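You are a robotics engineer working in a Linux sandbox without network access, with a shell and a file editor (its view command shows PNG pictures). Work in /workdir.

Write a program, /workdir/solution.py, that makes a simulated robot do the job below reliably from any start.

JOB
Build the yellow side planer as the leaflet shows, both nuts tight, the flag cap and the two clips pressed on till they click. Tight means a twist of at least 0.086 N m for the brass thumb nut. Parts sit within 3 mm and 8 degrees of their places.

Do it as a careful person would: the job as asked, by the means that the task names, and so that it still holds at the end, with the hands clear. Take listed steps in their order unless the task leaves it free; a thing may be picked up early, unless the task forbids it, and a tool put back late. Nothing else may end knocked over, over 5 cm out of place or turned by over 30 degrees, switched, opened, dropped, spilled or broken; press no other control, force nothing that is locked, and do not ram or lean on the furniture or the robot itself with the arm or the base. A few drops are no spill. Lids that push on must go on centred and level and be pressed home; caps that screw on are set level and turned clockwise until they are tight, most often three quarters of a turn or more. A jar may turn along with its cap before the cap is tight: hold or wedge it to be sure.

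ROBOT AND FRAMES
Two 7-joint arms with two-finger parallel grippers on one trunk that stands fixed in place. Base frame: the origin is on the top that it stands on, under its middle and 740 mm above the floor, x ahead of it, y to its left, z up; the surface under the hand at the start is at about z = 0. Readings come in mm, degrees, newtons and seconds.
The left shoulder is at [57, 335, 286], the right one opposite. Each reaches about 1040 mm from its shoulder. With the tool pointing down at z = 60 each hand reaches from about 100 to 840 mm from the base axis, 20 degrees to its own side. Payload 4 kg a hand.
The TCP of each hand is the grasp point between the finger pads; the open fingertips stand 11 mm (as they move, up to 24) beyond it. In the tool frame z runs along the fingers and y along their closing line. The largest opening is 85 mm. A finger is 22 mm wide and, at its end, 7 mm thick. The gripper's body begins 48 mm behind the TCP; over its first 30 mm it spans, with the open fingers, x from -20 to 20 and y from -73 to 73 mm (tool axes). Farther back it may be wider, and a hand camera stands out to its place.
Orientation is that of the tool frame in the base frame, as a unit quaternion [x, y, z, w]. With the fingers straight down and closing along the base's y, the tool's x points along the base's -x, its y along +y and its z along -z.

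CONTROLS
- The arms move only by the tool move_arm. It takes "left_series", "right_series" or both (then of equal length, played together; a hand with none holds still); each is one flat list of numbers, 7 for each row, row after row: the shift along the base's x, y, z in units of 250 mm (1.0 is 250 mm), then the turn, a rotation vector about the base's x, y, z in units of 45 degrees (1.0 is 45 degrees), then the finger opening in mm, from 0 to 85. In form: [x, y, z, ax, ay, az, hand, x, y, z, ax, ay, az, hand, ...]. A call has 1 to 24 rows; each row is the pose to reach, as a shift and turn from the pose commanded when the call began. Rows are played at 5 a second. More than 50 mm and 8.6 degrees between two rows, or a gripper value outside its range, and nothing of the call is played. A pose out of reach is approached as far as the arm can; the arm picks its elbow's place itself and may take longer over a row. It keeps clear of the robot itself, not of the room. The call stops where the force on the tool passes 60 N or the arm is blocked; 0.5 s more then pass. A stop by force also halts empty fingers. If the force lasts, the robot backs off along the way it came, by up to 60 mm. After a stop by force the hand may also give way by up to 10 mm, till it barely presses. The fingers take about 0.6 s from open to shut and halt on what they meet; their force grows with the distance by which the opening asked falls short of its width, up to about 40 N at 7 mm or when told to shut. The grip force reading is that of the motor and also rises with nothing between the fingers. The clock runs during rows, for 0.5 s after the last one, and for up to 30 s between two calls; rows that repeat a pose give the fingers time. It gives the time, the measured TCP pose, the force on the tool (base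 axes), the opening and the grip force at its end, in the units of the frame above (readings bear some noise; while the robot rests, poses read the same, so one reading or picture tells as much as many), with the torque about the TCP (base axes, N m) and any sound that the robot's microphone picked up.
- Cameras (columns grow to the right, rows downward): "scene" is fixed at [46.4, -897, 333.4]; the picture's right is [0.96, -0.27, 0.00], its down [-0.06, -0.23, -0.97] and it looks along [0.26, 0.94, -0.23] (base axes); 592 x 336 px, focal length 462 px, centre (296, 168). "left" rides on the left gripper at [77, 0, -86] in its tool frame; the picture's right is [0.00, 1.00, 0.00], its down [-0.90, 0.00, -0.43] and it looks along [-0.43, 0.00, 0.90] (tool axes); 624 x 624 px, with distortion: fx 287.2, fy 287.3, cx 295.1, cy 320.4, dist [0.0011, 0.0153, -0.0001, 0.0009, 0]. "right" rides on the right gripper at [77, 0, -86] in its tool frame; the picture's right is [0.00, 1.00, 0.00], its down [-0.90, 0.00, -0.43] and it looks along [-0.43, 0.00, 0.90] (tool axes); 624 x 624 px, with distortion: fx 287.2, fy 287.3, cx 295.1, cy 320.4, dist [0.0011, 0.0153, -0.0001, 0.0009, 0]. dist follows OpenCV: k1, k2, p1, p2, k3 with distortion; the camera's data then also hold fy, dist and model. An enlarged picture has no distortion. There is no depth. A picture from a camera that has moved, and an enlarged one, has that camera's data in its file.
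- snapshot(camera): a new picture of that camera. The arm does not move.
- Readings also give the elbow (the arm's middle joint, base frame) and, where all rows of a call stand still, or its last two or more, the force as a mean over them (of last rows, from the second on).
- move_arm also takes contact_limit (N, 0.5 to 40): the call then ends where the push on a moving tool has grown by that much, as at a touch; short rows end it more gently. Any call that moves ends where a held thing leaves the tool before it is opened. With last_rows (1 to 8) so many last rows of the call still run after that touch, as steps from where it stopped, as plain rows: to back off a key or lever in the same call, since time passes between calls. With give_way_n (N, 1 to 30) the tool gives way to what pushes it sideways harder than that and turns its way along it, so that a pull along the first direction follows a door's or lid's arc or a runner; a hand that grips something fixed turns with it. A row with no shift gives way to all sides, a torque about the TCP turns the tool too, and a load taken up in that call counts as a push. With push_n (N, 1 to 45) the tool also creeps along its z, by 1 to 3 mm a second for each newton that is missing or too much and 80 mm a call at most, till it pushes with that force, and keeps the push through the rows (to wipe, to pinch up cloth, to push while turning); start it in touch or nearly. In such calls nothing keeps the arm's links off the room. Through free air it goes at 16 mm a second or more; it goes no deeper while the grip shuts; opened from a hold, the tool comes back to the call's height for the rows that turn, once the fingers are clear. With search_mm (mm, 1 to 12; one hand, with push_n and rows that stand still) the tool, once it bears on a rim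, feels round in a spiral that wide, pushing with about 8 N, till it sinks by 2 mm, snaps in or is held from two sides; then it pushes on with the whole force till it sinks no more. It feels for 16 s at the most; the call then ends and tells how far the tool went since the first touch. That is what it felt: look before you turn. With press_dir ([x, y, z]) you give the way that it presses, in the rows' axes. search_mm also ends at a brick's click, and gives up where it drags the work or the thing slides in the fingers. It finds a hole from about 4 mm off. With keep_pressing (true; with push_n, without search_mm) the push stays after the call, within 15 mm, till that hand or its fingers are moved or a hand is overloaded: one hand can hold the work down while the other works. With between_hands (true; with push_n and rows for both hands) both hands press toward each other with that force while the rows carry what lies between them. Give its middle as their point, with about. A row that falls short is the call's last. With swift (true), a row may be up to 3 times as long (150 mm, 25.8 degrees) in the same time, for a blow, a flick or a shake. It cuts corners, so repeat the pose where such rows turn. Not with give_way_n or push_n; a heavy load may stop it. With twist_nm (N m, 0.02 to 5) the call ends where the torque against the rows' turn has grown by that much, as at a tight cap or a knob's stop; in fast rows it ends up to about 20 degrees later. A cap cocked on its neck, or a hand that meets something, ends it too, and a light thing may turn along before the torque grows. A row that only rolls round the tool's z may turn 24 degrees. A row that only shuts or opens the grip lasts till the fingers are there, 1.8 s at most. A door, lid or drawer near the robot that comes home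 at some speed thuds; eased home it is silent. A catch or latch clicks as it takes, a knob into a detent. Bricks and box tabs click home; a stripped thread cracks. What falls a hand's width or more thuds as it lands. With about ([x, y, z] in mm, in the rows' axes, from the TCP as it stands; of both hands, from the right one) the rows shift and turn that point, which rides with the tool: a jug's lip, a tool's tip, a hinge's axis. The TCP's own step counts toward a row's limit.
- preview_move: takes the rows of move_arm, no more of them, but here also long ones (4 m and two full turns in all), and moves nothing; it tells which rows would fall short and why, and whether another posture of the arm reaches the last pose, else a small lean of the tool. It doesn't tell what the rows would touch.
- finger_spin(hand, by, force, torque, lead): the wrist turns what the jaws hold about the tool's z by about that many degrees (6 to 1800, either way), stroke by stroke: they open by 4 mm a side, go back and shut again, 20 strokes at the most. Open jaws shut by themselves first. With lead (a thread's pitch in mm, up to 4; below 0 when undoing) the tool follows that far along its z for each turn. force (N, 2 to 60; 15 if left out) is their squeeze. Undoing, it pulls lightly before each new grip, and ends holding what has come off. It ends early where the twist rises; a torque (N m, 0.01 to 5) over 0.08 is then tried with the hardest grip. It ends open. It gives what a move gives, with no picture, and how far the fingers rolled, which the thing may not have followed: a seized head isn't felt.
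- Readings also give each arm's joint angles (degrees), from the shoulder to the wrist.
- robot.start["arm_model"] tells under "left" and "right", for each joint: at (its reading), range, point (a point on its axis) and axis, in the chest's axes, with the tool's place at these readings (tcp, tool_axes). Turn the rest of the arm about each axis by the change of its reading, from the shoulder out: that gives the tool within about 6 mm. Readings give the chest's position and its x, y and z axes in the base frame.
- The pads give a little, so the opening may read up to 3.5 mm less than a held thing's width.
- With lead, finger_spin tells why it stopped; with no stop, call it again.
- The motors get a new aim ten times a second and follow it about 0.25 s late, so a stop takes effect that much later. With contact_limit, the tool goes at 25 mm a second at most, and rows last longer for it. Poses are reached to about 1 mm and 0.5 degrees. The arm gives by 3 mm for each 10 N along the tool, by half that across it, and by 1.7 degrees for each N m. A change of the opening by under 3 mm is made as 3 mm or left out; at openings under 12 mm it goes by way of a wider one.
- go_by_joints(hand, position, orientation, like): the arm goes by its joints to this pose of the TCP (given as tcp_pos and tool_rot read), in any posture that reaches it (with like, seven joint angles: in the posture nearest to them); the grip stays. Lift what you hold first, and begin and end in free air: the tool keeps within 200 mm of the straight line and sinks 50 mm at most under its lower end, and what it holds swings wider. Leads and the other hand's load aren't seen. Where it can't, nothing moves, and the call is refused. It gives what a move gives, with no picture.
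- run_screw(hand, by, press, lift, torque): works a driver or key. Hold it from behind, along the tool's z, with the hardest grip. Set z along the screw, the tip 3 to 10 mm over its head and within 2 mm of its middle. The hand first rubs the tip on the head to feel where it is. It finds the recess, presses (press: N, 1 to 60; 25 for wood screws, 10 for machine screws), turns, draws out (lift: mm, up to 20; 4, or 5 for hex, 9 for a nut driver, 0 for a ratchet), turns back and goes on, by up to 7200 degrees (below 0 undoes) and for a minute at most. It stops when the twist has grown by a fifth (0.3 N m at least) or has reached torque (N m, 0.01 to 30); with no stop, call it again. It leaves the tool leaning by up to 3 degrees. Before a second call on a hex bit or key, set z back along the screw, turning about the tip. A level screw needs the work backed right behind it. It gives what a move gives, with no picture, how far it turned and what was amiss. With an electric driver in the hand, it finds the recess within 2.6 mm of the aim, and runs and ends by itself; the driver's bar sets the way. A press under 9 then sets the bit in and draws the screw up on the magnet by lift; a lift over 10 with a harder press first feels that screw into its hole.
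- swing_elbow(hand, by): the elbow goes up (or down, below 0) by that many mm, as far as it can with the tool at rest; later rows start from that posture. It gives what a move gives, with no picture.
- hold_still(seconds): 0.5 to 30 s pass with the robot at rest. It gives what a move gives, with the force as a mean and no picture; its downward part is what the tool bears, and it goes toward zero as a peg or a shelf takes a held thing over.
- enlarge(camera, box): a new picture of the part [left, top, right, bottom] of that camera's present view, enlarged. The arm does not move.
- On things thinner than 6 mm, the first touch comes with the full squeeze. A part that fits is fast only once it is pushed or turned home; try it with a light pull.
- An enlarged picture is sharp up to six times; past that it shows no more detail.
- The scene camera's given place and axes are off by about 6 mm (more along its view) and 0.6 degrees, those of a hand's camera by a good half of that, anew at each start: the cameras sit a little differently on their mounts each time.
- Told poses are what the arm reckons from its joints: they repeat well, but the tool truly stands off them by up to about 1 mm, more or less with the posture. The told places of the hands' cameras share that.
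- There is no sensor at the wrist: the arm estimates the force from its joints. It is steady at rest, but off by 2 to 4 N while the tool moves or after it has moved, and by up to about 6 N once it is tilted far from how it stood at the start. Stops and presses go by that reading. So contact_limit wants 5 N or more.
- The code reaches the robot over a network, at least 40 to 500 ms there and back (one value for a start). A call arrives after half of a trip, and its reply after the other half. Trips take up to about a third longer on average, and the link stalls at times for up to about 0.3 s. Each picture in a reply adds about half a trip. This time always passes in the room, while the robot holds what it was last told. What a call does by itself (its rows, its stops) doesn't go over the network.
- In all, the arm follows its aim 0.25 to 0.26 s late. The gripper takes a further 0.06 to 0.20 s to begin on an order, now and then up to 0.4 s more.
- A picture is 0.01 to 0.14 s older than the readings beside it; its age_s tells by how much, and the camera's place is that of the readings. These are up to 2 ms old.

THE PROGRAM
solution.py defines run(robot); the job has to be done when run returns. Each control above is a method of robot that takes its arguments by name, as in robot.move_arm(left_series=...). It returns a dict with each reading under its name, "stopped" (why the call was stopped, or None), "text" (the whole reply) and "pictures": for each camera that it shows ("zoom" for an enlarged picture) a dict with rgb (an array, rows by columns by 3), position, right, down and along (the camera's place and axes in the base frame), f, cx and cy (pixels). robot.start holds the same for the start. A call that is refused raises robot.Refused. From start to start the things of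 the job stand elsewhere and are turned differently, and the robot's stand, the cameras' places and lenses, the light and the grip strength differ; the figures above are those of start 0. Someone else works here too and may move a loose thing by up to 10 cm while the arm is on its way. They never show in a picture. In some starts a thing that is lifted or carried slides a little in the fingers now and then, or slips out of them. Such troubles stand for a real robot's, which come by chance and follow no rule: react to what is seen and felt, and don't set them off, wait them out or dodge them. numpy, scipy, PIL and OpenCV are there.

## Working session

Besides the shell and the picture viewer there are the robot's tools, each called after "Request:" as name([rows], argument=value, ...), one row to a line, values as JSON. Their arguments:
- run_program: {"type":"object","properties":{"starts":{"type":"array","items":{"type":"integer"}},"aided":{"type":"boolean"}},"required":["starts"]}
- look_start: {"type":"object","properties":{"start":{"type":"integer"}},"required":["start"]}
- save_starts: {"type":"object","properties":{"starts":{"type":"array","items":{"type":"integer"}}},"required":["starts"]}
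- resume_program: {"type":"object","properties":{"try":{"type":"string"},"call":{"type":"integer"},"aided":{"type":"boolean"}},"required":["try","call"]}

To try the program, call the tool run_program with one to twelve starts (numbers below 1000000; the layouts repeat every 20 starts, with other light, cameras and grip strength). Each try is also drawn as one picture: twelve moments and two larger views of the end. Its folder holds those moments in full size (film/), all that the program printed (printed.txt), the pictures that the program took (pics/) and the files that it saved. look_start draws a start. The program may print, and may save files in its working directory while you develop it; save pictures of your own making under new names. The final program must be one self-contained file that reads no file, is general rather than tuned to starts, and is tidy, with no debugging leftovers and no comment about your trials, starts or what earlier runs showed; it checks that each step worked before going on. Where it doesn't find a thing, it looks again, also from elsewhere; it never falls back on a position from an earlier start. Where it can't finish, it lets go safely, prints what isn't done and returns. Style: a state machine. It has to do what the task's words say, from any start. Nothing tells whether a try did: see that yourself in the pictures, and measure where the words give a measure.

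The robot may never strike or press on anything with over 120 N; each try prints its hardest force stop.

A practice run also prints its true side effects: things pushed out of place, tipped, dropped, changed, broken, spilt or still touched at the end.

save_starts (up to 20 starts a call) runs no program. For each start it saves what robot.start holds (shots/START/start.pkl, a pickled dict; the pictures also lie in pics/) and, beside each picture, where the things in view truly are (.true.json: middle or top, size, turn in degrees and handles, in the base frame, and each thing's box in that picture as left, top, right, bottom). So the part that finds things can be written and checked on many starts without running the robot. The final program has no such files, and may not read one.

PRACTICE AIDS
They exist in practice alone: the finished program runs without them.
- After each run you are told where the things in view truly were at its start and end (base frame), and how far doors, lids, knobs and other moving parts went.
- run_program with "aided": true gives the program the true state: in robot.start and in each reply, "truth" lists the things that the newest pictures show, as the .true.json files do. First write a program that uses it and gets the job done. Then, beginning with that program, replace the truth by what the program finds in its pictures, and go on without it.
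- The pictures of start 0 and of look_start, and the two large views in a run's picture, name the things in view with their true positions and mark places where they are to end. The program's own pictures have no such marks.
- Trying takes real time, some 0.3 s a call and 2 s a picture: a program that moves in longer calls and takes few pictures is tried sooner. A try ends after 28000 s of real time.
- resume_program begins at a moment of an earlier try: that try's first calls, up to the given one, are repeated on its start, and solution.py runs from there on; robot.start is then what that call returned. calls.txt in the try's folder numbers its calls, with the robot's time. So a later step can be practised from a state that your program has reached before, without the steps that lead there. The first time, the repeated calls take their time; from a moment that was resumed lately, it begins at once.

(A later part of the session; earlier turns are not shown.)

```bash
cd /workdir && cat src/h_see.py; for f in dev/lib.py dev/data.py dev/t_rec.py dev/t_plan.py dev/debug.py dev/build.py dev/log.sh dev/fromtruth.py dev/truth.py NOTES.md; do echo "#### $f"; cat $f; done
```

```text
# ---------------------------------------------------------------- recognising parts

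def covered(view, screens, grown):
    image = np.zeros(view.size[::-1], bool)
    for shape, T in screens:
        image |= view.mask(shape, T, grown)
    return image


def look_alikes(kind):
    return [other for other in PARTS if HUES[other.colour] == HUES[kind.colour]]


@dataclass(eq=False)
class Sighting:
    thing: Thing
    support: float      # by the edges
    fill: float         # the share of its silhouette that has its hue
    seen: float         # the share of it that nothing hides
    worth: float        # against rivals for the same patch

    @property
    def sure(self):
        return self.support > 0.5 and self.fill > 0.3 and self.seen > 0.6


class Patch:
    """What a view shows in one hue, within reach (mm) of a point."""

    SPILL = 0.25        # what a silhouette loses for a pixel of another hue

    def __init__(self, view, kinds, near, reach):
        self.view, self.kinds, self.near, self.reach = view, kinds, near, reach
        self.size = max(kind.painted.size for kind in kinds)
        self.coarse = view.shrunk(view.pixel_size(near) / min(self.size / 45, min(k.painted.size for k in kinds) / 18))
        self.gain = self.coarse.likeness(kinds[0].colour) - self.SPILL
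        self.gain[covered(self.coarse, view.screens, 0.5)] = 0.0

    def laid(self, kind, T, level):
        """The pose with that turn in which the part lies on the level and shows at the patch's point."""
        T = raised(T, level - kind.shape.lowest(T))
        middle = apply(T, kind.painted.middle)
        return shift(*self.view.at_height(self.view.project(self.near)[0], middle[2]) - middle) @ T

    def align(self, kind, T):
        """How much of the hue the part's silhouette takes in at best, and its pose, shifted level to there."""
        view, middle = self.coarse, apply(T, kind.painted.middle)
        mask = view.mask(kind.painted, T).astype(np.uint8)
        left, top, width, height = cv2.boundingRect(mask)
        if not width:
            return -np.inf, T
        gains = cv2.matchTemplate(self.gain, np.float32(mask[top:top + height, left:left + width]), cv2.TM_CCORR)
        pixels = np.indices(gains.shape)[::-1].transpose(1, 2, 0) - (left, top) + view.project(middle)[0]
        gains[np.linalg.norm(pixels - view.project(self.near)[0], axis=2) * view.pixel_size(self.near) > self.reach] = -np.inf
        best = np.unravel_index(gains.argmax(), gains.shape)
        return float(gains[best]), shift(*view.at_height(pixels[best], middle[2]) - middle) @ T

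    def ways_to_lie(self, kind, rest, relief):
        """The few poses, with their gains, in which the part in that rest fits the patch best."""
        levels = relief.levels(self.near, self.reach + self.size / 2)
        step = min(15, 750 / kind.shape.size)
        yaws = np.arange(0, 360 / kind.symmetry if abs(rest[2, 2]) > 0.5 else 360, step)
        found = []
        for _, T in unlike([self.align(kind, self.laid(kind, turn(EZ, yaw) @ rest, levels[0])) for yaw in yaws]):
            for level in levels:
                way = self.align(kind, self.laid(kind, T, level))
                for by in np.array([1.0, 0.6, 0.3]) * step:
                    rested = relief.settle(kind, way[1], level)
                    way = max((self.align(kind, nudged(rested, np.r_[0, 0, 0, EZ * by * k])) for k in (0, -1, 1)), key=lambda way: way[0])
                found.append(way)
        return unlike(found)

    def judge(self, kind, T, scale, oddness=0.0):
        """The sighting of a part that is fitted to the view's edges from that pose."""
        askew = min(angle_between(T[2, :3], rest[2, :3]) for rest in kind.rests) > 4
        play = 1 + kind.shape.size / 25
        sigma = (2 * play, 2 * play) + ((1.5, 4, 4) if askew else (0.4, 0.5, 0.5)) + (8,)
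        fit = fit_shape(kind.shape, T, self.view, sigma, play, self.view.likeness(kind.colour) if kind.painted is kind.shape else None)
        thing = Thing(kind, fit.pose)
        mask = self.coarse.mask(kind.painted, fit.pose) & (self.gain != 0)
        gain, area = self.gain[mask].sum(), max(1, mask.sum())
        shade = self.coarse.colours[kind.colour][mask].sum() / max(1.0, gain + self.SPILL * area)
        worth = fit.support + gain / scale + 0.4 * shade - oddness
        return Sighting(thing, fit.support, gain / area + self.SPILL, self.view.sees(thing.skin).mean(), worth)

    def recognise(self, relief, guesses=()):
        """The best sighting of a part that lies on the relief, or hangs at the pose of one of the guesses."""
        ways = [(gain, kind, T, 0.03 * rank) for kind in self.kinds for rank, rest in enumerate(kind.rests)
                for gain, T in self.ways_to_lie(kind, rest, relief)]
        most, kind, T, _ = max(ways, key=lambda way: way[0])
        scale = (1 - self.SPILL) * max(1, self.coarse.mask(kind.painted, T).sum())
        sightings = [self.judge(guess.kind, guess.pose, scale) for guess in guesses]
        for gain, kind, T, oddness in ways:
            if gain >= most - 0.3 * scale:
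                sighting = self.judge(kind, T, scale, oddness)
                rested = Thing(kind, relief.settle(kind, sighting.thing.pose, kind.shape.lowest(sighting.thing.pose)))
                sighting.worth -= 0.015 * min(20.0, np.linalg.norm(rested.skin - sighting.thing.skin, axis=1).mean())
                sightings.append(sighting)
        self.all = sorted(sightings, key=lambda sighting: -sighting.worth)
        return max(sightings, key=lambda sighting: sighting.worth)


def unlike(ways, count=4):
    """The best of some (gain, pose) pairs, leaving out those that are much like a better one."""
    kept = []
    for gain, T in sorted(ways, key=lambda way: -way[0]):
        steps = [step_between(T, other) for _, other in kept]
        if len(kept) < count and all(abs(step[2]) > 4 or np.linalg.norm(step[3:]) > 35 for step in steps):
            kept.append((gain, T))
    return kept
#### dev/lib.py
import pickle,sys,glob,os
PIXEL_ORIGIN=0.0; EDGE_FLOOR=0.012; EDGE_DOUBT=4.0
for _f in sorted(glob.glob('/workdir/src/*.py')):
    exec(compile(open(_f).read(),_f,'exec'))
np.set_printoptions(precision=2,suppress=True,linewidth=200)
def told(p): 
    R=np.c_[p['right'],p['down'],p['along']]; U,_,V=np.linalg.svd(R); return pose(U@V,p['position'])
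def load(f): return pickle.load(open(f if f.endswith('.pkl') else f+'.pkl','rb'))
def draw(view,items,s=1.5,gamma=.7):
    im=(255*(view.picture['rgb'][...,::-1]/255.)**gamma).astype(np.uint8); im=cv2.resize(im,None,fx=s,fy=s,interpolation=cv2.INTER_CUBIC)
    for sh,T in items:
        P,n,o=edge_points(sh,T,view); u=view.project(apply(T,P))[0]
        for a,oo in zip(u,o): cv2.circle(im,tuple(np.round(((a+.5)*s-.5)*8).astype(int)),7,(0,0,255) if oo else (255,0,0),-1,cv2.LINE_AA,3)
    return im
def tile(ims,cols,out=None):
    h=max(i.shape[0] for i in ims);w=max(i.shape[1] for i in ims)
    ims=[cv2.copyMakeBorder(i,0,h-i.shape[0],0,w-i.shape[1],0) for i in ims]
    while len(ims)%cols: ims.append(ims[0]*0)
    im=np.vstack([np.hstack(ims[k:k+cols]) for k in range(0,len(ims),cols)])
    if out: cv2.imwrite(out,im)
    return im
def bundle(make,par,views,Ts,free,sig,iters=6,spread0=.6,shared=False,verbose=True):
    """fit shape parameters and per-view (or one shared) pose"""
    par=dict(par); Ts=[T.copy() for T in Ts]; T0=[T.copy() for T in Ts]
    n=1 if shared else len(views)
    for it in range(iters):
        spread=max(.15,spread0*.65**it); sh=make(par); A=[];b=[]
        shs=[make({**par,k:par[k]+1e-3}) for k in free]
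        for i,v in enumerate(views):
            j=0 if shared else i; T=Ts[j]
            e=Edges(sh,T,v,2*spread+.3)
            if not len(e.points): continue
            m,w,sl=e.pulls(T,spread); J=np.zeros((len(m),len(free)+6*n)); J[:,len(free)+6*j:len(free)+6*j+6]=sl
            for k,s2 in enumerate(shs):
                P2=edge_points(s2,T,v)[0]; d,idx=cKDTree(P2).query(e.points)
                J[:,k]=np.where(d<.05,np.sum(((P2[idx]-e.points)@T[:3,:3].T)*sl[:,:3],1)/1e-3,0)
            J[:,:len(free)]=np.clip(J[:,:len(free)],-3,3)
            A.append(J*np.sqrt(w)[:,None]/.3);b.append(m*np.sqrt(w)/.3)
        res=np.concatenate(b)*.3
        for j in range(n):
            J=np.zeros((6,len(free)+6*n));J[:,len(free)+6*j:len(free)+6*j+6]=np.diag(1/np.array(sig,float));A.append(J);b.append(step_between(Ts[j],T0[j])/sig)
        J=np.zeros((len(free),len(free)+6*n));J[:,:len(free)]=np.eye(len(free))*2;A.append(J);b.append(np.zeros(len(free)))
        x=np.linalg.lstsq(np.vstack(A),np.concatenate(b),rcond=None)[0]
        for k,name in enumerate(free): par[name]+=x[k]
        for j in range(n): Ts[j]=nudged(Ts[j],x[len(free)+6*j:len(free)+6*j+6])
    if verbose: print({k:round(float(par[k]),2) for k in free},'rms',res.std())
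    return par,Ts
_a=np.radians(25.5); NOM=pose(np.c_[[0,1,0],[-np.cos(_a),0,-np.sin(_a)],[-np.sin(_a),0,np.cos(_a)]],[77,0,-86])
def tool_of(p,h): return pose(told(p)[:3,:3]@NOM[:3,:3].T,p['state'][h+'_tcp_pos'])
def view0(f,h):
    X,H=pickle.load(open('/workdir/dev/he.pk','rb'))[h,'tcp']; p=load(f)
    return View(p,shift(330,-40,30)@inv(H)@tool_of(p,h)@X)
def rectv(v,T,eu,ev,ur,vr,s,O=(0,0,0),grid=5,lab=10,gamma=.6):
    uu,vv=np.meshgrid(np.arange(ur[0],ur[1],1/s),np.arange(vr[0],vr[1],1/s))
    P=apply(T,np.array(O,float)+uu[...,None]*np.array(eu,float)+vv[...,None]*np.array(ev,float))
    u=v.project(P)[0].astype(np.float32)
    im=cv2.remap(v.picture['rgb'],u[...,0],u[...,1],cv2.INTER_CUBIC)[...,::-1].copy()
    im=(255*(im/255.)**gamma).astype(np.uint8); o=im.copy()
    for a in range(int(np.ceil(ur[0]/grid))*grid,int(ur[1]),grid):
        x=int(round((a-ur[0])*s)); cv2.line(o,(x,0),(x,im.shape[0]),(255,255,0) if a%lab else (255,0,255),1)
    for a in range(int(np.ceil(vr[0]/grid))*grid,int(vr[1]),grid):
        y=int(round((a-vr[0])*s)); cv2.line(o,(0,y),(im.shape[1],y),(255,255,0) if a%lab else (255,0,255),1)
    im=cv2.addWeighted(im,.8,o,.2,0)
    for a in range(int(np.ceil(ur[0]/lab))*lab,int(ur[1]),lab): cv2.putText(im,str(a),(int((a-ur[0])*s)-8,10),0,.35,(255,255,255),1)
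    for a in range(int(np.ceil(vr[0]/lab))*lab,int(vr[1]),lab): cv2.putText(im,str(a),(0,int((a-vr[0])*s)+3),0,.35,(255,255,255),1)
    return im
def view0(f,h):
    X,H=pickle.load(open('/workdir/dev/he.pk','rb'))[h,'cam']; p=load(f)
    return View(p,shift(330,-40,31)@inv(H)@told(p)@X)
def loadv(run,n,inhand=False):
    d=glob.glob(f'/workdir/runs/{run:03d}*')[0];p=pickle.load(open(f'{d}/v{n:04d}.pk','rb'));p['rgb']=cv2.imread(f'{d}/v{n:04d}.png')[...,::-1].copy()
    v=View(p,p['camera'],[(hand_shape(round(p['width'],1)),p['tool'])],p['tool']);v.info=p
    return v
#### dev/data.py
from lib import *
exec(open('/workdir/dev/fromtruth.py').read())
SETS=sorted(glob.glob('/workdir/runs/01[23]_*'))
def loadd(d,n):
    p=pickle.load(open(f'{d}/v{n:04d}.pk','rb'));p['rgb']=cv2.imread(f'{d}/v{n:04d}.png')[...,::-1].copy()
    v=View(p,p['camera'],[(hand_shape(round(p['width'],1)),p['tool'])],p['tool']);v.info=p;v.tag=n
    return v
def survey(d): return pickle.load(open(d+'/survey.pk','rb'))
#### dev/t_rec.py
from data import *
import time
KINDS=[SLUG,LONG_FOAM,SHORT_FOAM,COVER,TOW_ARM,TAIL_BRACKET,NUT,FLAG,CAP,RED_CLIP,BLUE_CLIP]
def woodof(v,H): return np.median(v.tones[v.mask(BOARD,H)&~covered(v,v.screens,3)],0)
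def err(a,b):
    k=a.kind;A=a.skin;B=b.skin
    return max(cdist(A[::3],B).min(1).mean(),cdist(B[::3],A).min(1).mean())
ims=[]
for d in SETS if len(sys.argv)<2 else [x for x in SETS if x[-2:] in sys.argv[1].split(',')]:
    s=survey(d);H=s['hull'];th={k:thing_of(t) for k,t in enumerate(s['truth']) if 'yaw' in t};th={k:t for k,t in th.items() if t and t.kind is not HULL}
    W={a:woodof(loadd(d,s['idx']['full',a]),H) for a in('left','right')}
    w=World(H);rel=Relief(w)
    for k,t in th.items():
        if len(sys.argv)>2 and sys.argv[2] not in t.kind.name: continue
        v=loadd(d,s['idx']['zoom',k]);v.wood=W[v.info['arm']]
        if t.kind is COVER: v.screens.append((HULL.shape,H))
        t0=time.time();near=v.at_height(v.project(apply(t.pose,t.kind.painted.middle))[0]+(8,-8),25)
        pa=Patch(v,look_alikes(t.kind),near,8);pa.recognise(rel);r=pa.all
        b=r[0];o=[x for x in r if x.thing.kind is not b.thing.kind or err(x.thing,b.thing)>1.5 or abs(x.thing.pose[2,2]-b.thing.pose[2,2])>1.5 and t.kind in(CAP,NUT)]
        e=b.thing.middle-t.middle;bad=b.thing.kind is not t.kind or np.abs(e).max()>2.5 or b.support<.65 or not b.sure or err(b.thing,t)>2.2
        print(d[-2:],f'{t.kind.name[:8]:8s}',f'{b.thing.kind.name[:8]:8s}',e.round(1),f'e{err(b.thing,t):.1f} w{b.worth:.2f} s{b.support:.2f} f{b.fill:.2f} v{b.seen:.2f} next {b.worth-o[0].worth if o else 9:.2f} {time.time()-t0:.1f}s','<<<<' if bad else '')
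        if bad or len(sys.argv)>2:
            ims.append(cv2.resize(np.hstack([draw(v,[(b.thing.kind.shape,b.thing.pose)],1),cv2.cvtColor((v.likeness(t.kind.colour).clip(0,1)*255).astype('u1'),8)]),None,fx=.5,fy=.5))
if ims: tile(ims[:18],3,'v/a.png')
#### dev/t_plan.py
from lib import *
exec(open('dev/fromtruth.py').read())
from truth import truth
import time
class R:
    Refused=Exception
def setup(n):
    r=R();r.start=pickle.load(open(f'shots/{n}/start.pkl','rb'));link=Link(r);arms=[Arm(link,h) for h in('left','right')]
    th=[x for x in map(thing_of,[t for t in truth(n) if 'yaw' in t]) if x]
    if n==10:
        t=[t for t in th if t.kind is BLUE_CLIP][0];th.remove(t);th.append(Thing(BLUE_CLIP,shift(199,-363,7.5)@turn(EZ,-12)@turn(EX,-90)@shift(z=-21)))
    c=[t for t in truth(n) if t['name']=='strike flag'][0]['centre']
    w=World(shift(round(c[0]-47,-1),c[1]+254,18));w.loose=[x for x in th if x.kind is not HULL]
    return w,arms,Planner(w,arms)
def desc(p):
    pick=p.thing.pose@p.grip.taking;e=PP.place_cost(p.thing,p.grip,p.goal)[1]
    return f"{p.arm.name[0]} c{p.cost:.1f} l{lean(pick):.0f}/{lean(p.goal.pose@p.grip.tool):.0f} w{p.grip.width:.0f}/{p.opening:.0f}"+(f" e{e:.0f}" if e else '')+(' skew' if np.abs(p.grip.tool-p.grip.taking).max()>.01 else '')+f" g{p.grip.cost:.1f}"
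def play(w,P,n):
    global PP;PP=P;out=[]
    for st in STEPS:
        t0=time.time();c=[t for t in w.loose if t.kind is st.kind];via=''
        for hop in range(4):
            if not c: break
            ok=[x for x in (Search(P,t,P.seats(st)).run() for t in c) if x] if len(c)>1 else []
            p=min(ok,key=lambda p:p.cost) if ok else next(filter(None,(P.plan(t,st,[]) for t in c)),None)
            if not p: out.append(f'**{st.kind.name[:6]} NONE {via} {c[0].middle.round()} {time.time()-t0:.0f}s**');w.loose.remove(c[0]);break
            w.loose.remove(p.thing)
            if p.goal.step:
                if p.cost>2.5 or via or time.time()-t0>5: out.append(f"{st.kind.name[:6]}:{via}{desc(p)} {time.time()-t0:.0f}s")
                break
            via+=f'VIA[{p.thing.middle.round()[:2]} {desc(p)}] ';c=[Thing(st.kind,p.goal.pose)];w.loose+=c
        else: out.append(f'**{st.kind.name[:6]} LOOP {via}**');w.loose.remove(c[0])
        w.build_in(st,w.seat(st))
    print(n,'\n   '.join(out),flush=True)
if __name__=='__main__':
  for n in map(int,sys.argv[1:]):
    w,arms,P=setup(n);play(w,P,n)
#### dev/debug.py


# ======== dev only
import pickle, time, traceback
np.set_printoptions(precision=1, suppress=True, linewidth=200)
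DBG = dict(n=0, pic=0, fit=0, on=True)
_call = Link.call
STD = ('left_', 'right_', 'chest', 'time', 'left joints', 'right joints')
def _logged(self, control, **kw):
    DBG['n'] += 1; t0 = time.time()
    r = _call(self, control, **kw)
    h = kw.get('hand') or kw.get('camera') or ('left' if 'left_series' in kw else 'right')
    if 'left_tcp_pos' in r:
        opt = {k: v for k, v in kw.items() if k not in ('left_series', 'right_series', 'hand', 'position', 'orientation', 'like')}
        extra = [l for l in r['text'].split('\n') if l and not l.startswith(STD)]
        rows = len(kw.get(h + '_series', [])) // 7
        print(f"  #{DBG['n']} t{r['time']:.0f} {control[:6]}{rows or ''} {h[0]} {opt or ''} p{np.array(r[h+'_tcp_pos'])} F{np.array(r[h+'_ft_force'])} M{r[h+'_moment']} w{r[h+'_grip_width']} g{r[h+'_finger_force']}",
              (f"dq{np.array(r[h+'_joint angles'])-kw['like']}" if 'like' in kw else ''), ' | '.join(extra))
    return r
Link.call = _logged
_look = Arm.look
def _look2(self, *a, **k):
    v = _look(self, *a, **k); DBG['pic'] += 1; v.tag = DBG['n']
    cv2.imwrite(f'v{v.tag:04d}.png', v.picture['rgb'][..., ::-1])
    pickle.dump(dict(f=v.f, cx=v.centre[0], cy=v.centre[1], camera=v.camera, tool=v.tool, width=self.width, arm=self.name, joints=self.joints, wood=v.wood), open(f'v{v.tag:04d}.pk', 'wb'))
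    return v
Arm.look = _look2
def overlay(view, items, name):
    im = (255 * (view.picture['rgb'][..., ::-1] / 255.) ** .6).astype(np.uint8)
    for sh, T in items:
        P, n, o = edge_points(sh, T, view); u = view.project(apply(T, P))[0]
        for a, oo in zip(u, o): cv2.circle(im, tuple(np.round(a * 8).astype(int)), 8, (0, 0, 255) if oo else (255, 0, 0), -1, cv2.LINE_AA, 3)
    cv2.putText(im, name, (4, 18), 0, .6, (255, 255, 255), 2)
    cv2.imwrite(f'o{view.tag:04d}_{name.split()[0]}.jpg', im)
#### dev/build.py
import sys,glob
s=''.join(open(f).read() for f in sorted(glob.glob('/workdir/src/*.py')))
for f in sys.argv[1:]: s+='\n'+open(f'/workdir/dev/{f}.py').read()
open('/workdir/solution.py','w').write(s); compile(s,'s','exec'); print(s.count('\n'),'lines')
#### dev/log.sh
#!/bin/bash
# compact log: dev/log.sh run [all]
f=$(ls -d /workdir/runs/$1*)/printed.txt
if [ -z "$2" ]; then sed 's/; the commanded pose.*//' $f | grep -v -E '^  #[0-9]+ t[0-9]+ (go_by_|move_a[0-9]+) [lr]  p.* g[0-9.]+ (dq\[.*\])? ?$' | cut -c1-330; else sed 's/; the commanded pose.*//' $f | cut -c1-330; fi
#### dev/fromtruth.py
KIND_OF={'ballast slug':SLUG,'short foam float':SHORT_FOAM,'long foam float':LONG_FOAM,'planer cover':COVER,'tow arm':TOW_ARM,'tail bracket':TAIL_BRACKET,'strike flag':FLAG,'red release clip':RED_CLIP,'blue release clip':BLUE_CLIP,'brass thumb nut':NUT,'flag cap':CAP,'planer hull':HULL}
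def thing_of(t):
    k=KIND_OF.get(t['name'])
    if k is None: return None
    sk=k.shape.skin();mid=(sk.min(0)+sk.max(0))/2;y=t['yaw'];tl=t['tilt']
    if k in(RED_CLIP,BLUE_CLIP): R=turn(EZ,y+CLIP_YAW)@turn(EY,tl)
    elif k in(SLUG,CAP,NUT): R=turn(EZ,y+90)@turn(EY,tl) if tl else np.eye(4)
    else:
        R=turn(EZ,y+90)
        if tl: R=turn(EY,-tl if t['centre'][0]<300 else tl)@R
    T=shift(*t['centre'])@R@shift(*-mid)
    if not tl and k is not FLAG: T[2,3]=t['foot_top_z'][0]
    return Thing(k,T)
CLIP_YAW=-90
#### dev/truth.py
import json,glob,numpy as np
def truth(n):
    out={}
    for f in sorted(glob.glob(f'/workdir/shots/{n}/pics/*.true.json')):
        for t in json.load(open(f))['things']: out[(t['name'],tuple(t['centre']))]=t
    return list(out.values())
if __name__=='__main__':
    short={'ballast slug':'slug','short foam float':'fS','long foam float':'fL','planer cover':'cov','tow arm':'tow','tail bracket':'tail','strike flag':'flag','red release clip':'red','blue release clip':'blue','brass thumb nut':'nut','flag cap':'cap','planer hull':'hull','planer leaflet':'leaf'}
    for n in range(20):
        T=truth(n); print(n,' '.join(f"{short.get(t['name'],t['name'])}({t['centre'][0]:.0f},{t['centre'][1]:.0f},{t['foot_top_z'][0]:.0f},y{t['yaw']:.0f}{',T%d'%t['tilt'] if t['tilt'] else ''})" for t in T))
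#### NOTES.md
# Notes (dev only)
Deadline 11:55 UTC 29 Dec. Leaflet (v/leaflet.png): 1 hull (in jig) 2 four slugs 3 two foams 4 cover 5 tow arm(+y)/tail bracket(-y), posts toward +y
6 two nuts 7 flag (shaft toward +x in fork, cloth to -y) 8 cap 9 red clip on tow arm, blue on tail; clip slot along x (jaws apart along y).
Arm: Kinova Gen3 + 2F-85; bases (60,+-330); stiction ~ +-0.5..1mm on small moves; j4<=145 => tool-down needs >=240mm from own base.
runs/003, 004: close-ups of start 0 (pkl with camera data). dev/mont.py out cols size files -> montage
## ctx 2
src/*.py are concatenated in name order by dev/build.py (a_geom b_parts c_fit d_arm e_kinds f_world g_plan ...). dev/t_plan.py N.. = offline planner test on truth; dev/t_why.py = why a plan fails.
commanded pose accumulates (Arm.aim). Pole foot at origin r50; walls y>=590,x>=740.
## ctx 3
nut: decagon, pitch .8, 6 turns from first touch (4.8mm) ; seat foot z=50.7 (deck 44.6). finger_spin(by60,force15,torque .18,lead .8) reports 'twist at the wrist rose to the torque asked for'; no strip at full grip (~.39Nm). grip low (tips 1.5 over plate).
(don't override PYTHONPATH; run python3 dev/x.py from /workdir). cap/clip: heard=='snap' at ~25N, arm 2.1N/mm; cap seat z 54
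```

```bash
cd /workdir && for f in dev/explib.py dev/exp2.py dev/exp4.py dev/exp5.py dev/exp6.py; do echo "#### $f"; cat $f; done; ls runs; ls shots/0 shots/0/pics
```

```text
#### dev/explib.py
DOWN=turn(EY,180)
def calibrate(arm,H):
    T=shift(H[0,3],H[1,3],150)@DOWN
    arm.go_by_joints(T,arm.chain.follow(arm.chain.postures(T)[0][1],T,4))
    v=arm.look(np.vstack([apply(H,HULL.shape.skin()),apply(T,pad(85,1).corners),apply(T,pad(85,-1).corners)]),10)
    hand=hand_shape(round(arm.width,1));pic=dict(rgb=v.rgb,f=v.f,cx=v.centre[0],cy=v.centre[1]);mount=arm.mount
    for it in range(3):
        f=fit_shape(hand,np.eye(4),[View(pic,mount)],[8,8,8,.01,.01,.5],6 if it==0 else 1);mount=inv(f.pose)@mount
        v.camera=v.tool@mount
        r=fit_shape(HULL.shape,H,[v],[8,8,8,1,1,1],5 if it==0 else 1.5);H=r.pose
        if it<2: mount=pose(v.tool[:3,:3].T@swing(H[:3,2],EZ)@v.camera[:3,:3],mount[:3,3])
    arm.mount=mount;print('cal',arm.name,step_between(arm.NOMINAL_MOUNT,mount),H[:3,3],f.support,r.support)
    return levelled(H)
def park(arm):
    if np.abs(arm.joints-parked(arm)).max()<10: return
    if arm.tool[2,3]<200: arm.move(raised(arm.aim,200-arm.tool[2,3]),step=45)
    arm.go_by_joints(arm.chain.forward(parked(arm))[0],parked(arm))
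def screens(w,v,without=None):
    v.screens+= [(t.kind.shape,t.pose) for t in [t for t,_ in w.built]+w.loose if t is not without and t.kind is not COVER]
    return v
def refit(w,arm,held=None):
    cov=[(t,s) for t,s in w.built if t.kind is COVER]
    t,s=cov[0] if cov else (w.hull,np.eye(4))
    v=screens(w,arm.look(apply(t.pose,t.kind.shape.skin())))
    if held: v.screens.append((held[0].shape,v.tool@held[1]))
    r=fit_shape(t.kind.shape,t.pose,[v],[2,2,1.5,.3,.3,.7],2.5);overlay(v,[(t.kind.shape,r.pose)],'base')
    print('   base',step_between(t.pose,r.pose),round(r.support,2),r.count)
    return r.pose@inv(s)
def pick(w,P,plan):
    arm,t,g=plan.arm,plan.thing,plan.grip
    park([a for a in P.arms if a is not arm][0])
    over=raised(t.pose@g.tool,LOOK_HEIGHT);hi=raised(over,max(0,190-over[2,3]))
    if arm.tool[2,3]<180: arm.move(raised(arm.aim,190-arm.tool[2,3]),step=45)
    arm.go_by_joints(hi,P.glide(arm,plan.joints,line(over,hi,20,5),[]) if hi[2,3]>over[2,3]+1 else plan.joints)
    arm.opening=plan.opening
    arm.move(raised(t.pose@g.tool,55))
    v=screens(w,arm.look(apply(t.pose,t.kind.shape.skin()),8),t)
    r=fit_shape(t.kind.shape,t.pose,[v],[2,2,.3,.3,.3,2 if t.kind.symmetry<9 else .01],2.5);overlay(v,[(t.kind.shape,r.pose)],'pre')
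    print('   pre',t.kind.name,step_between(t.pose,r.pose),round(r.support,2),r.count)
    T=r.pose@g.tool
    arm.move(raised(T,15))
    if arm.feel(T,10): print('   TOUCHED on the way down')
    tool=arm.tool
    arm.set_opening(max(0,g.width-t.kind.squeeze))
    held=inv(arm.tool)@r.pose;want=inv(g.tool);held[1,3]+=(apply(want,t.kind.shape.skin())[:,1].mean()-apply(held,t.kind.shape.skin())[:,1].mean())
    w.loose.remove(t);print('   held vs plan',step_between(want,held))
    return held
def inhand(w,arm,kind,held,tag='hand'):
    v=arm.look(apply(arm.tool@held,kind.shape.skin()),5);tool=v.tool
    v2=View(dict(rgb=v.rgb,f=v.f,cx=v.centre[0],cy=v.centre[1]),arm.mount,[(v.screens[0][0],np.eye(4))]);v2.tag=v.tag
    r=fit_shape(kind.shape,held,[v2],[.6,.4,.6,.7,1.5,.7 if kind.symmetry<9 else .05],1.5);overlay(v2,[(kind.shape,r.pose)],tag)
    free=fit_shape(kind.shape,r.pose,[v2],[5,5,5,5,5,5 if kind.symmetry<9 else .05],.5)
    print('   inhand',step_between(held,r.pose),round(r.support,2),r.count,'free',step_between(held,free.pose))
    return r.pose
def carry(w,P,plan,held):
    arm=plan.arm;kind=plan.thing.kind
    hover=raised(plan.goal.pose@inv(held),plan.goal.engages+15)
    way=P.route(arm,arm.joints,arm.aim,hover,w.pillars(),apply(held,kind.shape.skin(6.)))
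    arm.play(way[0]);print('   posture',arm.joints,'predicted',way[1])
def verify(w,arm,kind,T):
    v=screens(w,arm.look(apply(T,kind.shape.skin()),12))
    r=fit_shape(kind.shape,T,[v],[1,1,3,2,2,2 if kind.symmetry<9 else .05],2.5);overlay(v,[(kind.shape,r.pose)],'seated')
    print('   seated',step_between(T,r.pose),round(r.support,2),r.count)
def setup(robot):
    link=Link(robot);arms=[Arm(link,h) for h in('left','right')]
    tr=robot.start['truth'];tr=tr['things'] if isinstance(tr,dict) else tr
    th=[x for x in map(thing_of,[t for t in tr if 'yaw' in t]) if x]
    H=[t for t in th if t.kind is HULL][0].pose
    park(arms[0]);Hr=calibrate(arms[1],H);park(arms[1]);Hl=calibrate(arms[0],H)
    W=Hr.copy();W[2,3]=BOARD_TOP
    for a,h in zip(arms,(Hl,Hr)): a.offset=W[:3,3]-h[:3,3];a.aim=shift(*a.offset)@a.aim
    w=World(W);w.loose=[t for t in th if t.kind is not HULL]
    return w,arms,Planner(w,arms)
def place(w,P,st,plan,held,force=10):
    arm=plan.arm;kind=st.kind
    carry(w,P,plan,held)
    held=inhand(w,arm,kind,held)
    H=refit(w,arm,(kind,held))
    seat=H@inv(w.hull.pose)@plan.goal.pose
    T=seat@inv(held)
    arm.move(raised(T,kind.engages+3),step=8);print('   err above',step_between(raised(T,kind.engages+3),arm.tool))
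    hit=arm.feel(raised(T,plan.early-(2 if not plan.early else 0)),force);print('   down',hit,step_between(T,arm.tool))
    return T,seat,held
def release(w,P,st,plan,seat):
    arm=plan.arm
    arm.set_opening(plan.grip.width+8);arm.move(raised(arm.aim,45),step=15);verify(w,arm,st.kind,seat)
    w.add_built(st.kind,inv(w.hull.pose)@plan.goal.pose)
def choose(w,P,st):
    c=[p for p in(P.plan(t,P.seats(st)) for t in w.loose if t.kind is st.kind) if p]
    if not c: print('NO PLAN',st.kind.name);return None
    p=min(c,key=lambda p:p.cost);print('==',st.kind.name,p.arm.name,round(p.cost,1),'lean',round(lean(p.thing.pose@p.grip.tool)),'early',p.early,'open',p.opening);return p

def restore(robot,path,start=0):
    s0=pickle.load(open(f'/workdir/shots/{start}/start.pkl','rb'));d=pickle.load(open(path,'rb'))
    for k in('arm_model','pictures'):
        if not robot.start.get(k) or k=='pictures': robot.start[k]=s0[k]
    link=Link(robot);arms=[Arm(link,h) for h in('left','right')]
    for a,m,o in zip(arms,d['mounts'],d['offsets']):
        a.mount=m;a.offset=o;a.aim=a.tool
        if a.reading('finger_force')>10: a.opening=0.
    K={k.name:k for k in KIND_OF.values()}
    w=World(d['hull']);w.loose=[Thing(K[n],T) for n,T in d['loose']]
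    for n,s in d['built']: w.add_built(K[n],s)
    return w,arms,Planner(w,arms)
def save(w,arms,name='state.pk'):
    pickle.dump(dict(hull=w.hull.pose,mounts=[a.mount for a in arms],offsets=[a.offset for a in arms],built=[(t.kind.name,s) for t,s in w.built],loose=[(t.kind.name,t.pose) for t in w.loose]),open(name,'wb'))
def aim_camera(arm,target,direction,dist,roll=0):
    z=unit(direction);x=unit(np.cross(z,EZ))*(-1 if not roll else 1);C=pose(np.c_[x,np.cross(z,x),z],np.array(target)-z*dist)
    return C@inv(arm.mount)
def goto(arm,T):
    ps=arm.chain.postures(T);arm.go_by_joints(T,arm.chain.follow(ps[0][1],T,4))
#### dev/exp2.py
def run(robot):
    w,(L,R),P=restore(robot,'/workdir/runs/005_start0/state.pk')
    w.built=[b for b in w.built if b[0].kind not in(COVER,TOW_ARM,TAIL_BRACKET)]
    w.loose+=[thing_of(dict(name='tow arm',centre=[472,-8,48],yaw=-37,tilt=0,foot_top_z=[18])),thing_of(dict(name='tail bracket',centre=[494,-303,34],yaw=35,tilt=0,foot_top_z=[18]))]
    L.move(raised(L.aim,60),step=10)
    g=[g for g in COVER.grips if lean(g.tool)<1 and g.tool[1,0]>.9][0];st=STEPS[6]
    held=inv(g.tool)
    v=L.look();v2=View(dict(rgb=v.rgb,f=v.f,cx=v.centre[0],cy=v.centre[1]),L.mount,[(v.screens[0][0],np.eye(4))]);v2.tag=v.tag
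    r=max((fit_shape(COVER.shape,held@shift(-30,-8,21)@turn(EX,a)@shift(30,8,-21),[v2],[2,1,2,1,6,1],3) for a in(0,-3,-6,3)),key=lambda r:r.support);overlay(v2,[(COVER.shape,r.pose)],'hand')
    print('slid',step_between(held,r.pose),r.support);held=r.pose
    T=w.hull.pose@st.seat@inv(held)
    L.move(shift(90,0,75)@T)
    H=refit(w,L,(COVER,held));held=inhand(w,L,COVER,held)
    T=H@st.seat@inv(held)
    L.move(raised(T,50),raised(T,32),step=20);print('   err above',step_between(raised(T,32),L.tool))
    print(L.feel(raised(T,-2),10),step_between(T,L.tool));inhand(w,L,COVER,held)
    w.set_hull(H)
    L.set_opening(18);L.move(raised(L.aim,45),step=15);verify(w,L,COVER,H@st.seat);w.add_built(COVER,st.seat)
    for st in STEPS[7:9]:
        plan=choose(w,P,st)
        held=pick(w,P,plan);T,seat,held=place(w,P,st,plan,held);release(w,P,st,plan,seat)
    st=STEPS[10];plan=choose(w,P,st);arm=plan.arm
    held=pick(w,P,plan);T,seat,held=place(w,P,st,plan,held,6)
    save(w,(L,R));pickle.dump((arm.name,T,seat,held),open('nut.pk','wb'))
    inhand(w,arm,NUT,held)
    for by in(60,90,180,720,1800,1800):
        q=arm.joints;r=arm.link.call('finger_spin',hand=arm.name,by=by,force=15,torque=0.12,lead=0.8);arm.aim=arm.tool;print('dq',arm.joints-q,step_between(T,arm.tool))
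        arm.look(apply(seat,NUT.shape.skin()),15)
#### dev/exp4.py
def show(arm,near):
    r=arm.link.call('snapshot',camera=arm.name);tr=r.get('truth');tr=tr['things'] if isinstance(tr,dict) else tr
    print('   TRUTH',[(t['name'],t['centre'],t['size'],t['yaw'],t['tilt'],t['foot_top_z']) for t in tr if near in t['name']])
def screw(arm,T,seat,held):
    axis=pose(T[:3,:3],seat[:3,3]+EZ*(1.8+fingertip(16)));rise=arm.tool[2,3]-axis[2,3]
    left=(arm.tool@held)[2,3]-seat[2,3];print('left',left,'rise',rise)
    def at(roll,turned): return raised(axis,max(0,left-0.8*turned/360))@turn(EZ,roll)
    arm.play([arm.aim@turn(EZ,r) for r in (15,30)],[16,16]);turned=30
    arm.play([arm.aim,at(30,30)],[24,24])
    for call in range(10):
        rows=[];ws=[]
        for k in range(3):
            rows+=[at(r,turned) for r in(10,-10,-30,-30)]+[at(r,turned+r+30) for r in(-10,10,30,30)];ws+=[24]*3+[16]*4+[24];turned+=72
        arm.play(rows,ws)
    for k in range(5):
        arm.move(at(-30,turned))
        r=arm.link.call('finger_spin',hand=arm.name,by=60,force=15,torque=0.18,lead=0.8);arm.aim=arm.tool;arm.opening=arm.width;show(arm,'nut')
        if r['stopped']: break
def run(robot):
    w,(L,R),P=restore(robot,'/workdir/runs/007_start0/state.pk')
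    w.built=[(t,s) for t,s in w.built];b=[(t.kind,raised(s,.6 if t.kind in(COVER,TOW_ARM,TAIL_BRACKET) else 0)) for t,s in w.built];w.built=[]
    for k,s in b: w.add_built(k,s)
    w.add_built(NUT,STEPS[10].seat);L.opening=26
    w.loose=[t for t in w.loose if t.kind is not BLUE_CLIP]+[thing_of(dict(name='blue release clip',centre=[284,-398,25],yaw=159,tilt=90,foot_top_z=[18]))]
    print([(t.kind.name,t.middle) for t in w.loose])
    st=STEPS[9];plan=choose(w,P,st);arm=plan.arm
    held=pick(w,P,plan);T,seat,held=place(w,P,st,plan,held,6)
    screw(arm,T,seat,held);release(w,P,st,plan,seat)
    st=STEPS[11];plan=choose(w,P,st);arm=plan.arm
    held=pick(w,P,plan);T,seat,held=place(w,P,st,plan,held,8);inhand(w,arm,FLAG,held);release(w,P,st,plan,seat);show(arm,'flag')
    save(w,(L,R),'s_flag.pk');print('CALL',DBG['n'])
    for st in STEPS[12:]:
        plan=choose(w,P,st)
        if not plan:
            t=[t for t in w.loose if t.kind is st.kind][0];plan=P.by_stopover(t,P.seats(st));arm=plan.arm
            print('stopover',arm.name,lean(t.pose@plan.grip.tool),lean(plan.goal.pose@plan.grip.tool),plan.goal.pose)
            held=pick(w,P,plan);carry(w,P,plan,held);held=inhand(w,arm,st.kind,held);T=plan.goal.pose@inv(held)
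            arm.move(raised(T,5),step=8);print(arm.feel(raised(T,-1.5),6),step_between(T,arm.tool))
            arm.set_opening(plan.grip.width+10);arm.move(raised(arm.aim,55),step=15);verify(w,arm,st.kind,plan.goal.pose)
            w.loose.append(Thing(st.kind,plan.goal.pose));plan=choose(w,P,st)
        arm=plan.arm
        held=pick(w,P,plan);T,seat,held=place(w,P,st,plan,held,6);inhand(w,arm,st.kind,held);show(arm,st.kind.name[:4])
        for f in (15,30,40):
            arm.aim=arm.tool
            r=arm.play(line(arm.aim,raised(arm.aim,-16),1,2),contact_limit=f);print('press',f,step_between(T,arm.tool));inhand(w,arm,st.kind,held);show(arm,st.kind.name[:4])
            if 'click' in r['text']: break
            arm.move(raised(arm.tool,f*.3))
        release(w,P,st,plan,seat);show(arm,st.kind.name[:4])
        save(w,(L,R),f's_{st.kind.name[:3]}.pk');print('CALL',DBG['n'])
#### dev/exp5.py
def show(arm,near):
    r=arm.link.call('snapshot',camera=arm.name);tr=r.get('truth');tr=tr['things'] if isinstance(tr,dict) else tr
    print('   TRUTH',[(t['name'],t['centre'],t.get('size'),t['yaw'],t['tilt'],t['foot_top_z']) for t in tr if near in t['name']])
def run(robot):
    w,(L,R),P=restore(robot,'/workdir/runs/010_start0/s_flag.pk');arm=R
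    T=arm.tool
    for d in range(3,30,3):
        r=arm.play([raised(T,-d+1.5),raised(T,-d),raised(T,-d)])
        if 'heard' in r['text']: print({k:v for k,v in r.items() if not k.startswith(('left','right','text','truth','chest'))});break
        if r['stopped']: break
    show(arm,'flag')
    arm.move(raised(arm.tool,-1),step=5);arm.set_opening(24);arm.move(raised(arm.aim,50));show(arm,'flag')
    c=apply(w.hull.pose,(8,-20,36))
    for d in ((-.7,.7,-.4),(-.2,1,-.15)):
        goto(arm,aim_camera(arm,c,d,260) if d[2]<-.3 else raised(aim_camera(arm,c,(.3,1,-.55),260),0))
        arm.look(np.array([c,c+(0,0,5)]),12)
        arm.look(apply(w.hull.pose@STEPS[11].seat,FLAG.shape.skin()),5)
        arm.move(raised(arm.aim,80))
#### dev/exp6.py
import json
def win(arm,box):
    picture = arm.link.call("enlarge", camera=arm.name, box=box)["pictures"]["zoom"]
    u, _, vt = np.linalg.svd(np.c_[picture["right"], picture["down"], picture["along"]])
    tool = pose(u @ vt @ arm.NOMINAL_MOUNT[:3, :3].T, arm.tool[:3, 3]);n=DBG['n']
    cv2.imwrite(f'v{n:04d}.png', picture['rgb'][..., ::-1])
    pickle.dump(dict(f=picture['f'], cx=picture['cx'], cy=picture['cy'], camera=tool@arm.mount, tool=tool, width=arm.width, arm=arm.name, joints=arm.joints,box=box), open(f'v{n:04d}.pk', 'wb'))
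    return n
def run(robot):
    import builtins;builtins.print=lambda *a,**k:None
    link=Link(robot);L,R=arms=[Arm(link,h) for h in('left','right')];idx={};TR={}
    def note():
        for a in arms:
            tr=link.call('snapshot',camera=a.name)['truth'];tr=tr['things'] if isinstance(tr,dict) else tr
            for t in tr: TR[t['name'],tuple(t.get('centre',()))]=t
    outs={L:shift(285,150,394)@DOWN,R:shift(285,-280,394)@DOWN}
    park(L);goto(R,outs[R]);goto(L,outs[L]);note()
    for a in arms: idx['raw',a.name]=a.look().tag
    H=thing_of([t for t in TR.values() if t['name']=='planer hull'][0]).pose
    park(L);Hr=calibrate(R,H);idx['cal','right']=DBG['n'];park(R);Hl=calibrate(L,H);idx['cal','left']=DBG['n']
    W=Hr.copy();W[2,3]=BOARD_TOP
    for a,h in zip(arms,(Hl,Hr)): a.offset=W[:3,3]-h[:3,3];a.aim=shift(*a.offset)@a.aim
    goto(L,outs[L]);goto(R,outs[R]);TR.clear();note()
    for a in arms:
        idx['full',a.name]=a.look().tag
        idx['tiles',a.name]=[win(a,b) for b in([0,30,350,380],[274,30,624,380])]
    for k,t in enumerate(TR.values()):
        th=thing_of(t) if 'yaw' in t else None
        if th and th.kind is not HULL:
            a=L if t['centre'][1]>-75 else R
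            idx['zoom',k]=a.look(apply(th.pose,th.kind.shape.skin()),15).tag
    pickle.dump(dict(idx=idx,truth=list(TR.values()),hull=W,mounts=[a.mount for a in arms],offsets=[a.offset for a in arms]),open('survey.pk','wb'))
    print('things',len(TR))
002_start0
003_start0
004_start0
005_start0
006_start0
007_start0
008_start0
009_start0
010_start0
011_start0
012_start21
012_start24
013_start23
013_start25
013_start30
013_start32
013_start35
013_start36
shots/0:
pics
start.pkl

shots/0/pics:
000_left.json
000_left.png
000_left.true.json
000_right.json
000_right.png
000_right.true.json
000_scene.json
000_scene.png
000_scene.true.json
```

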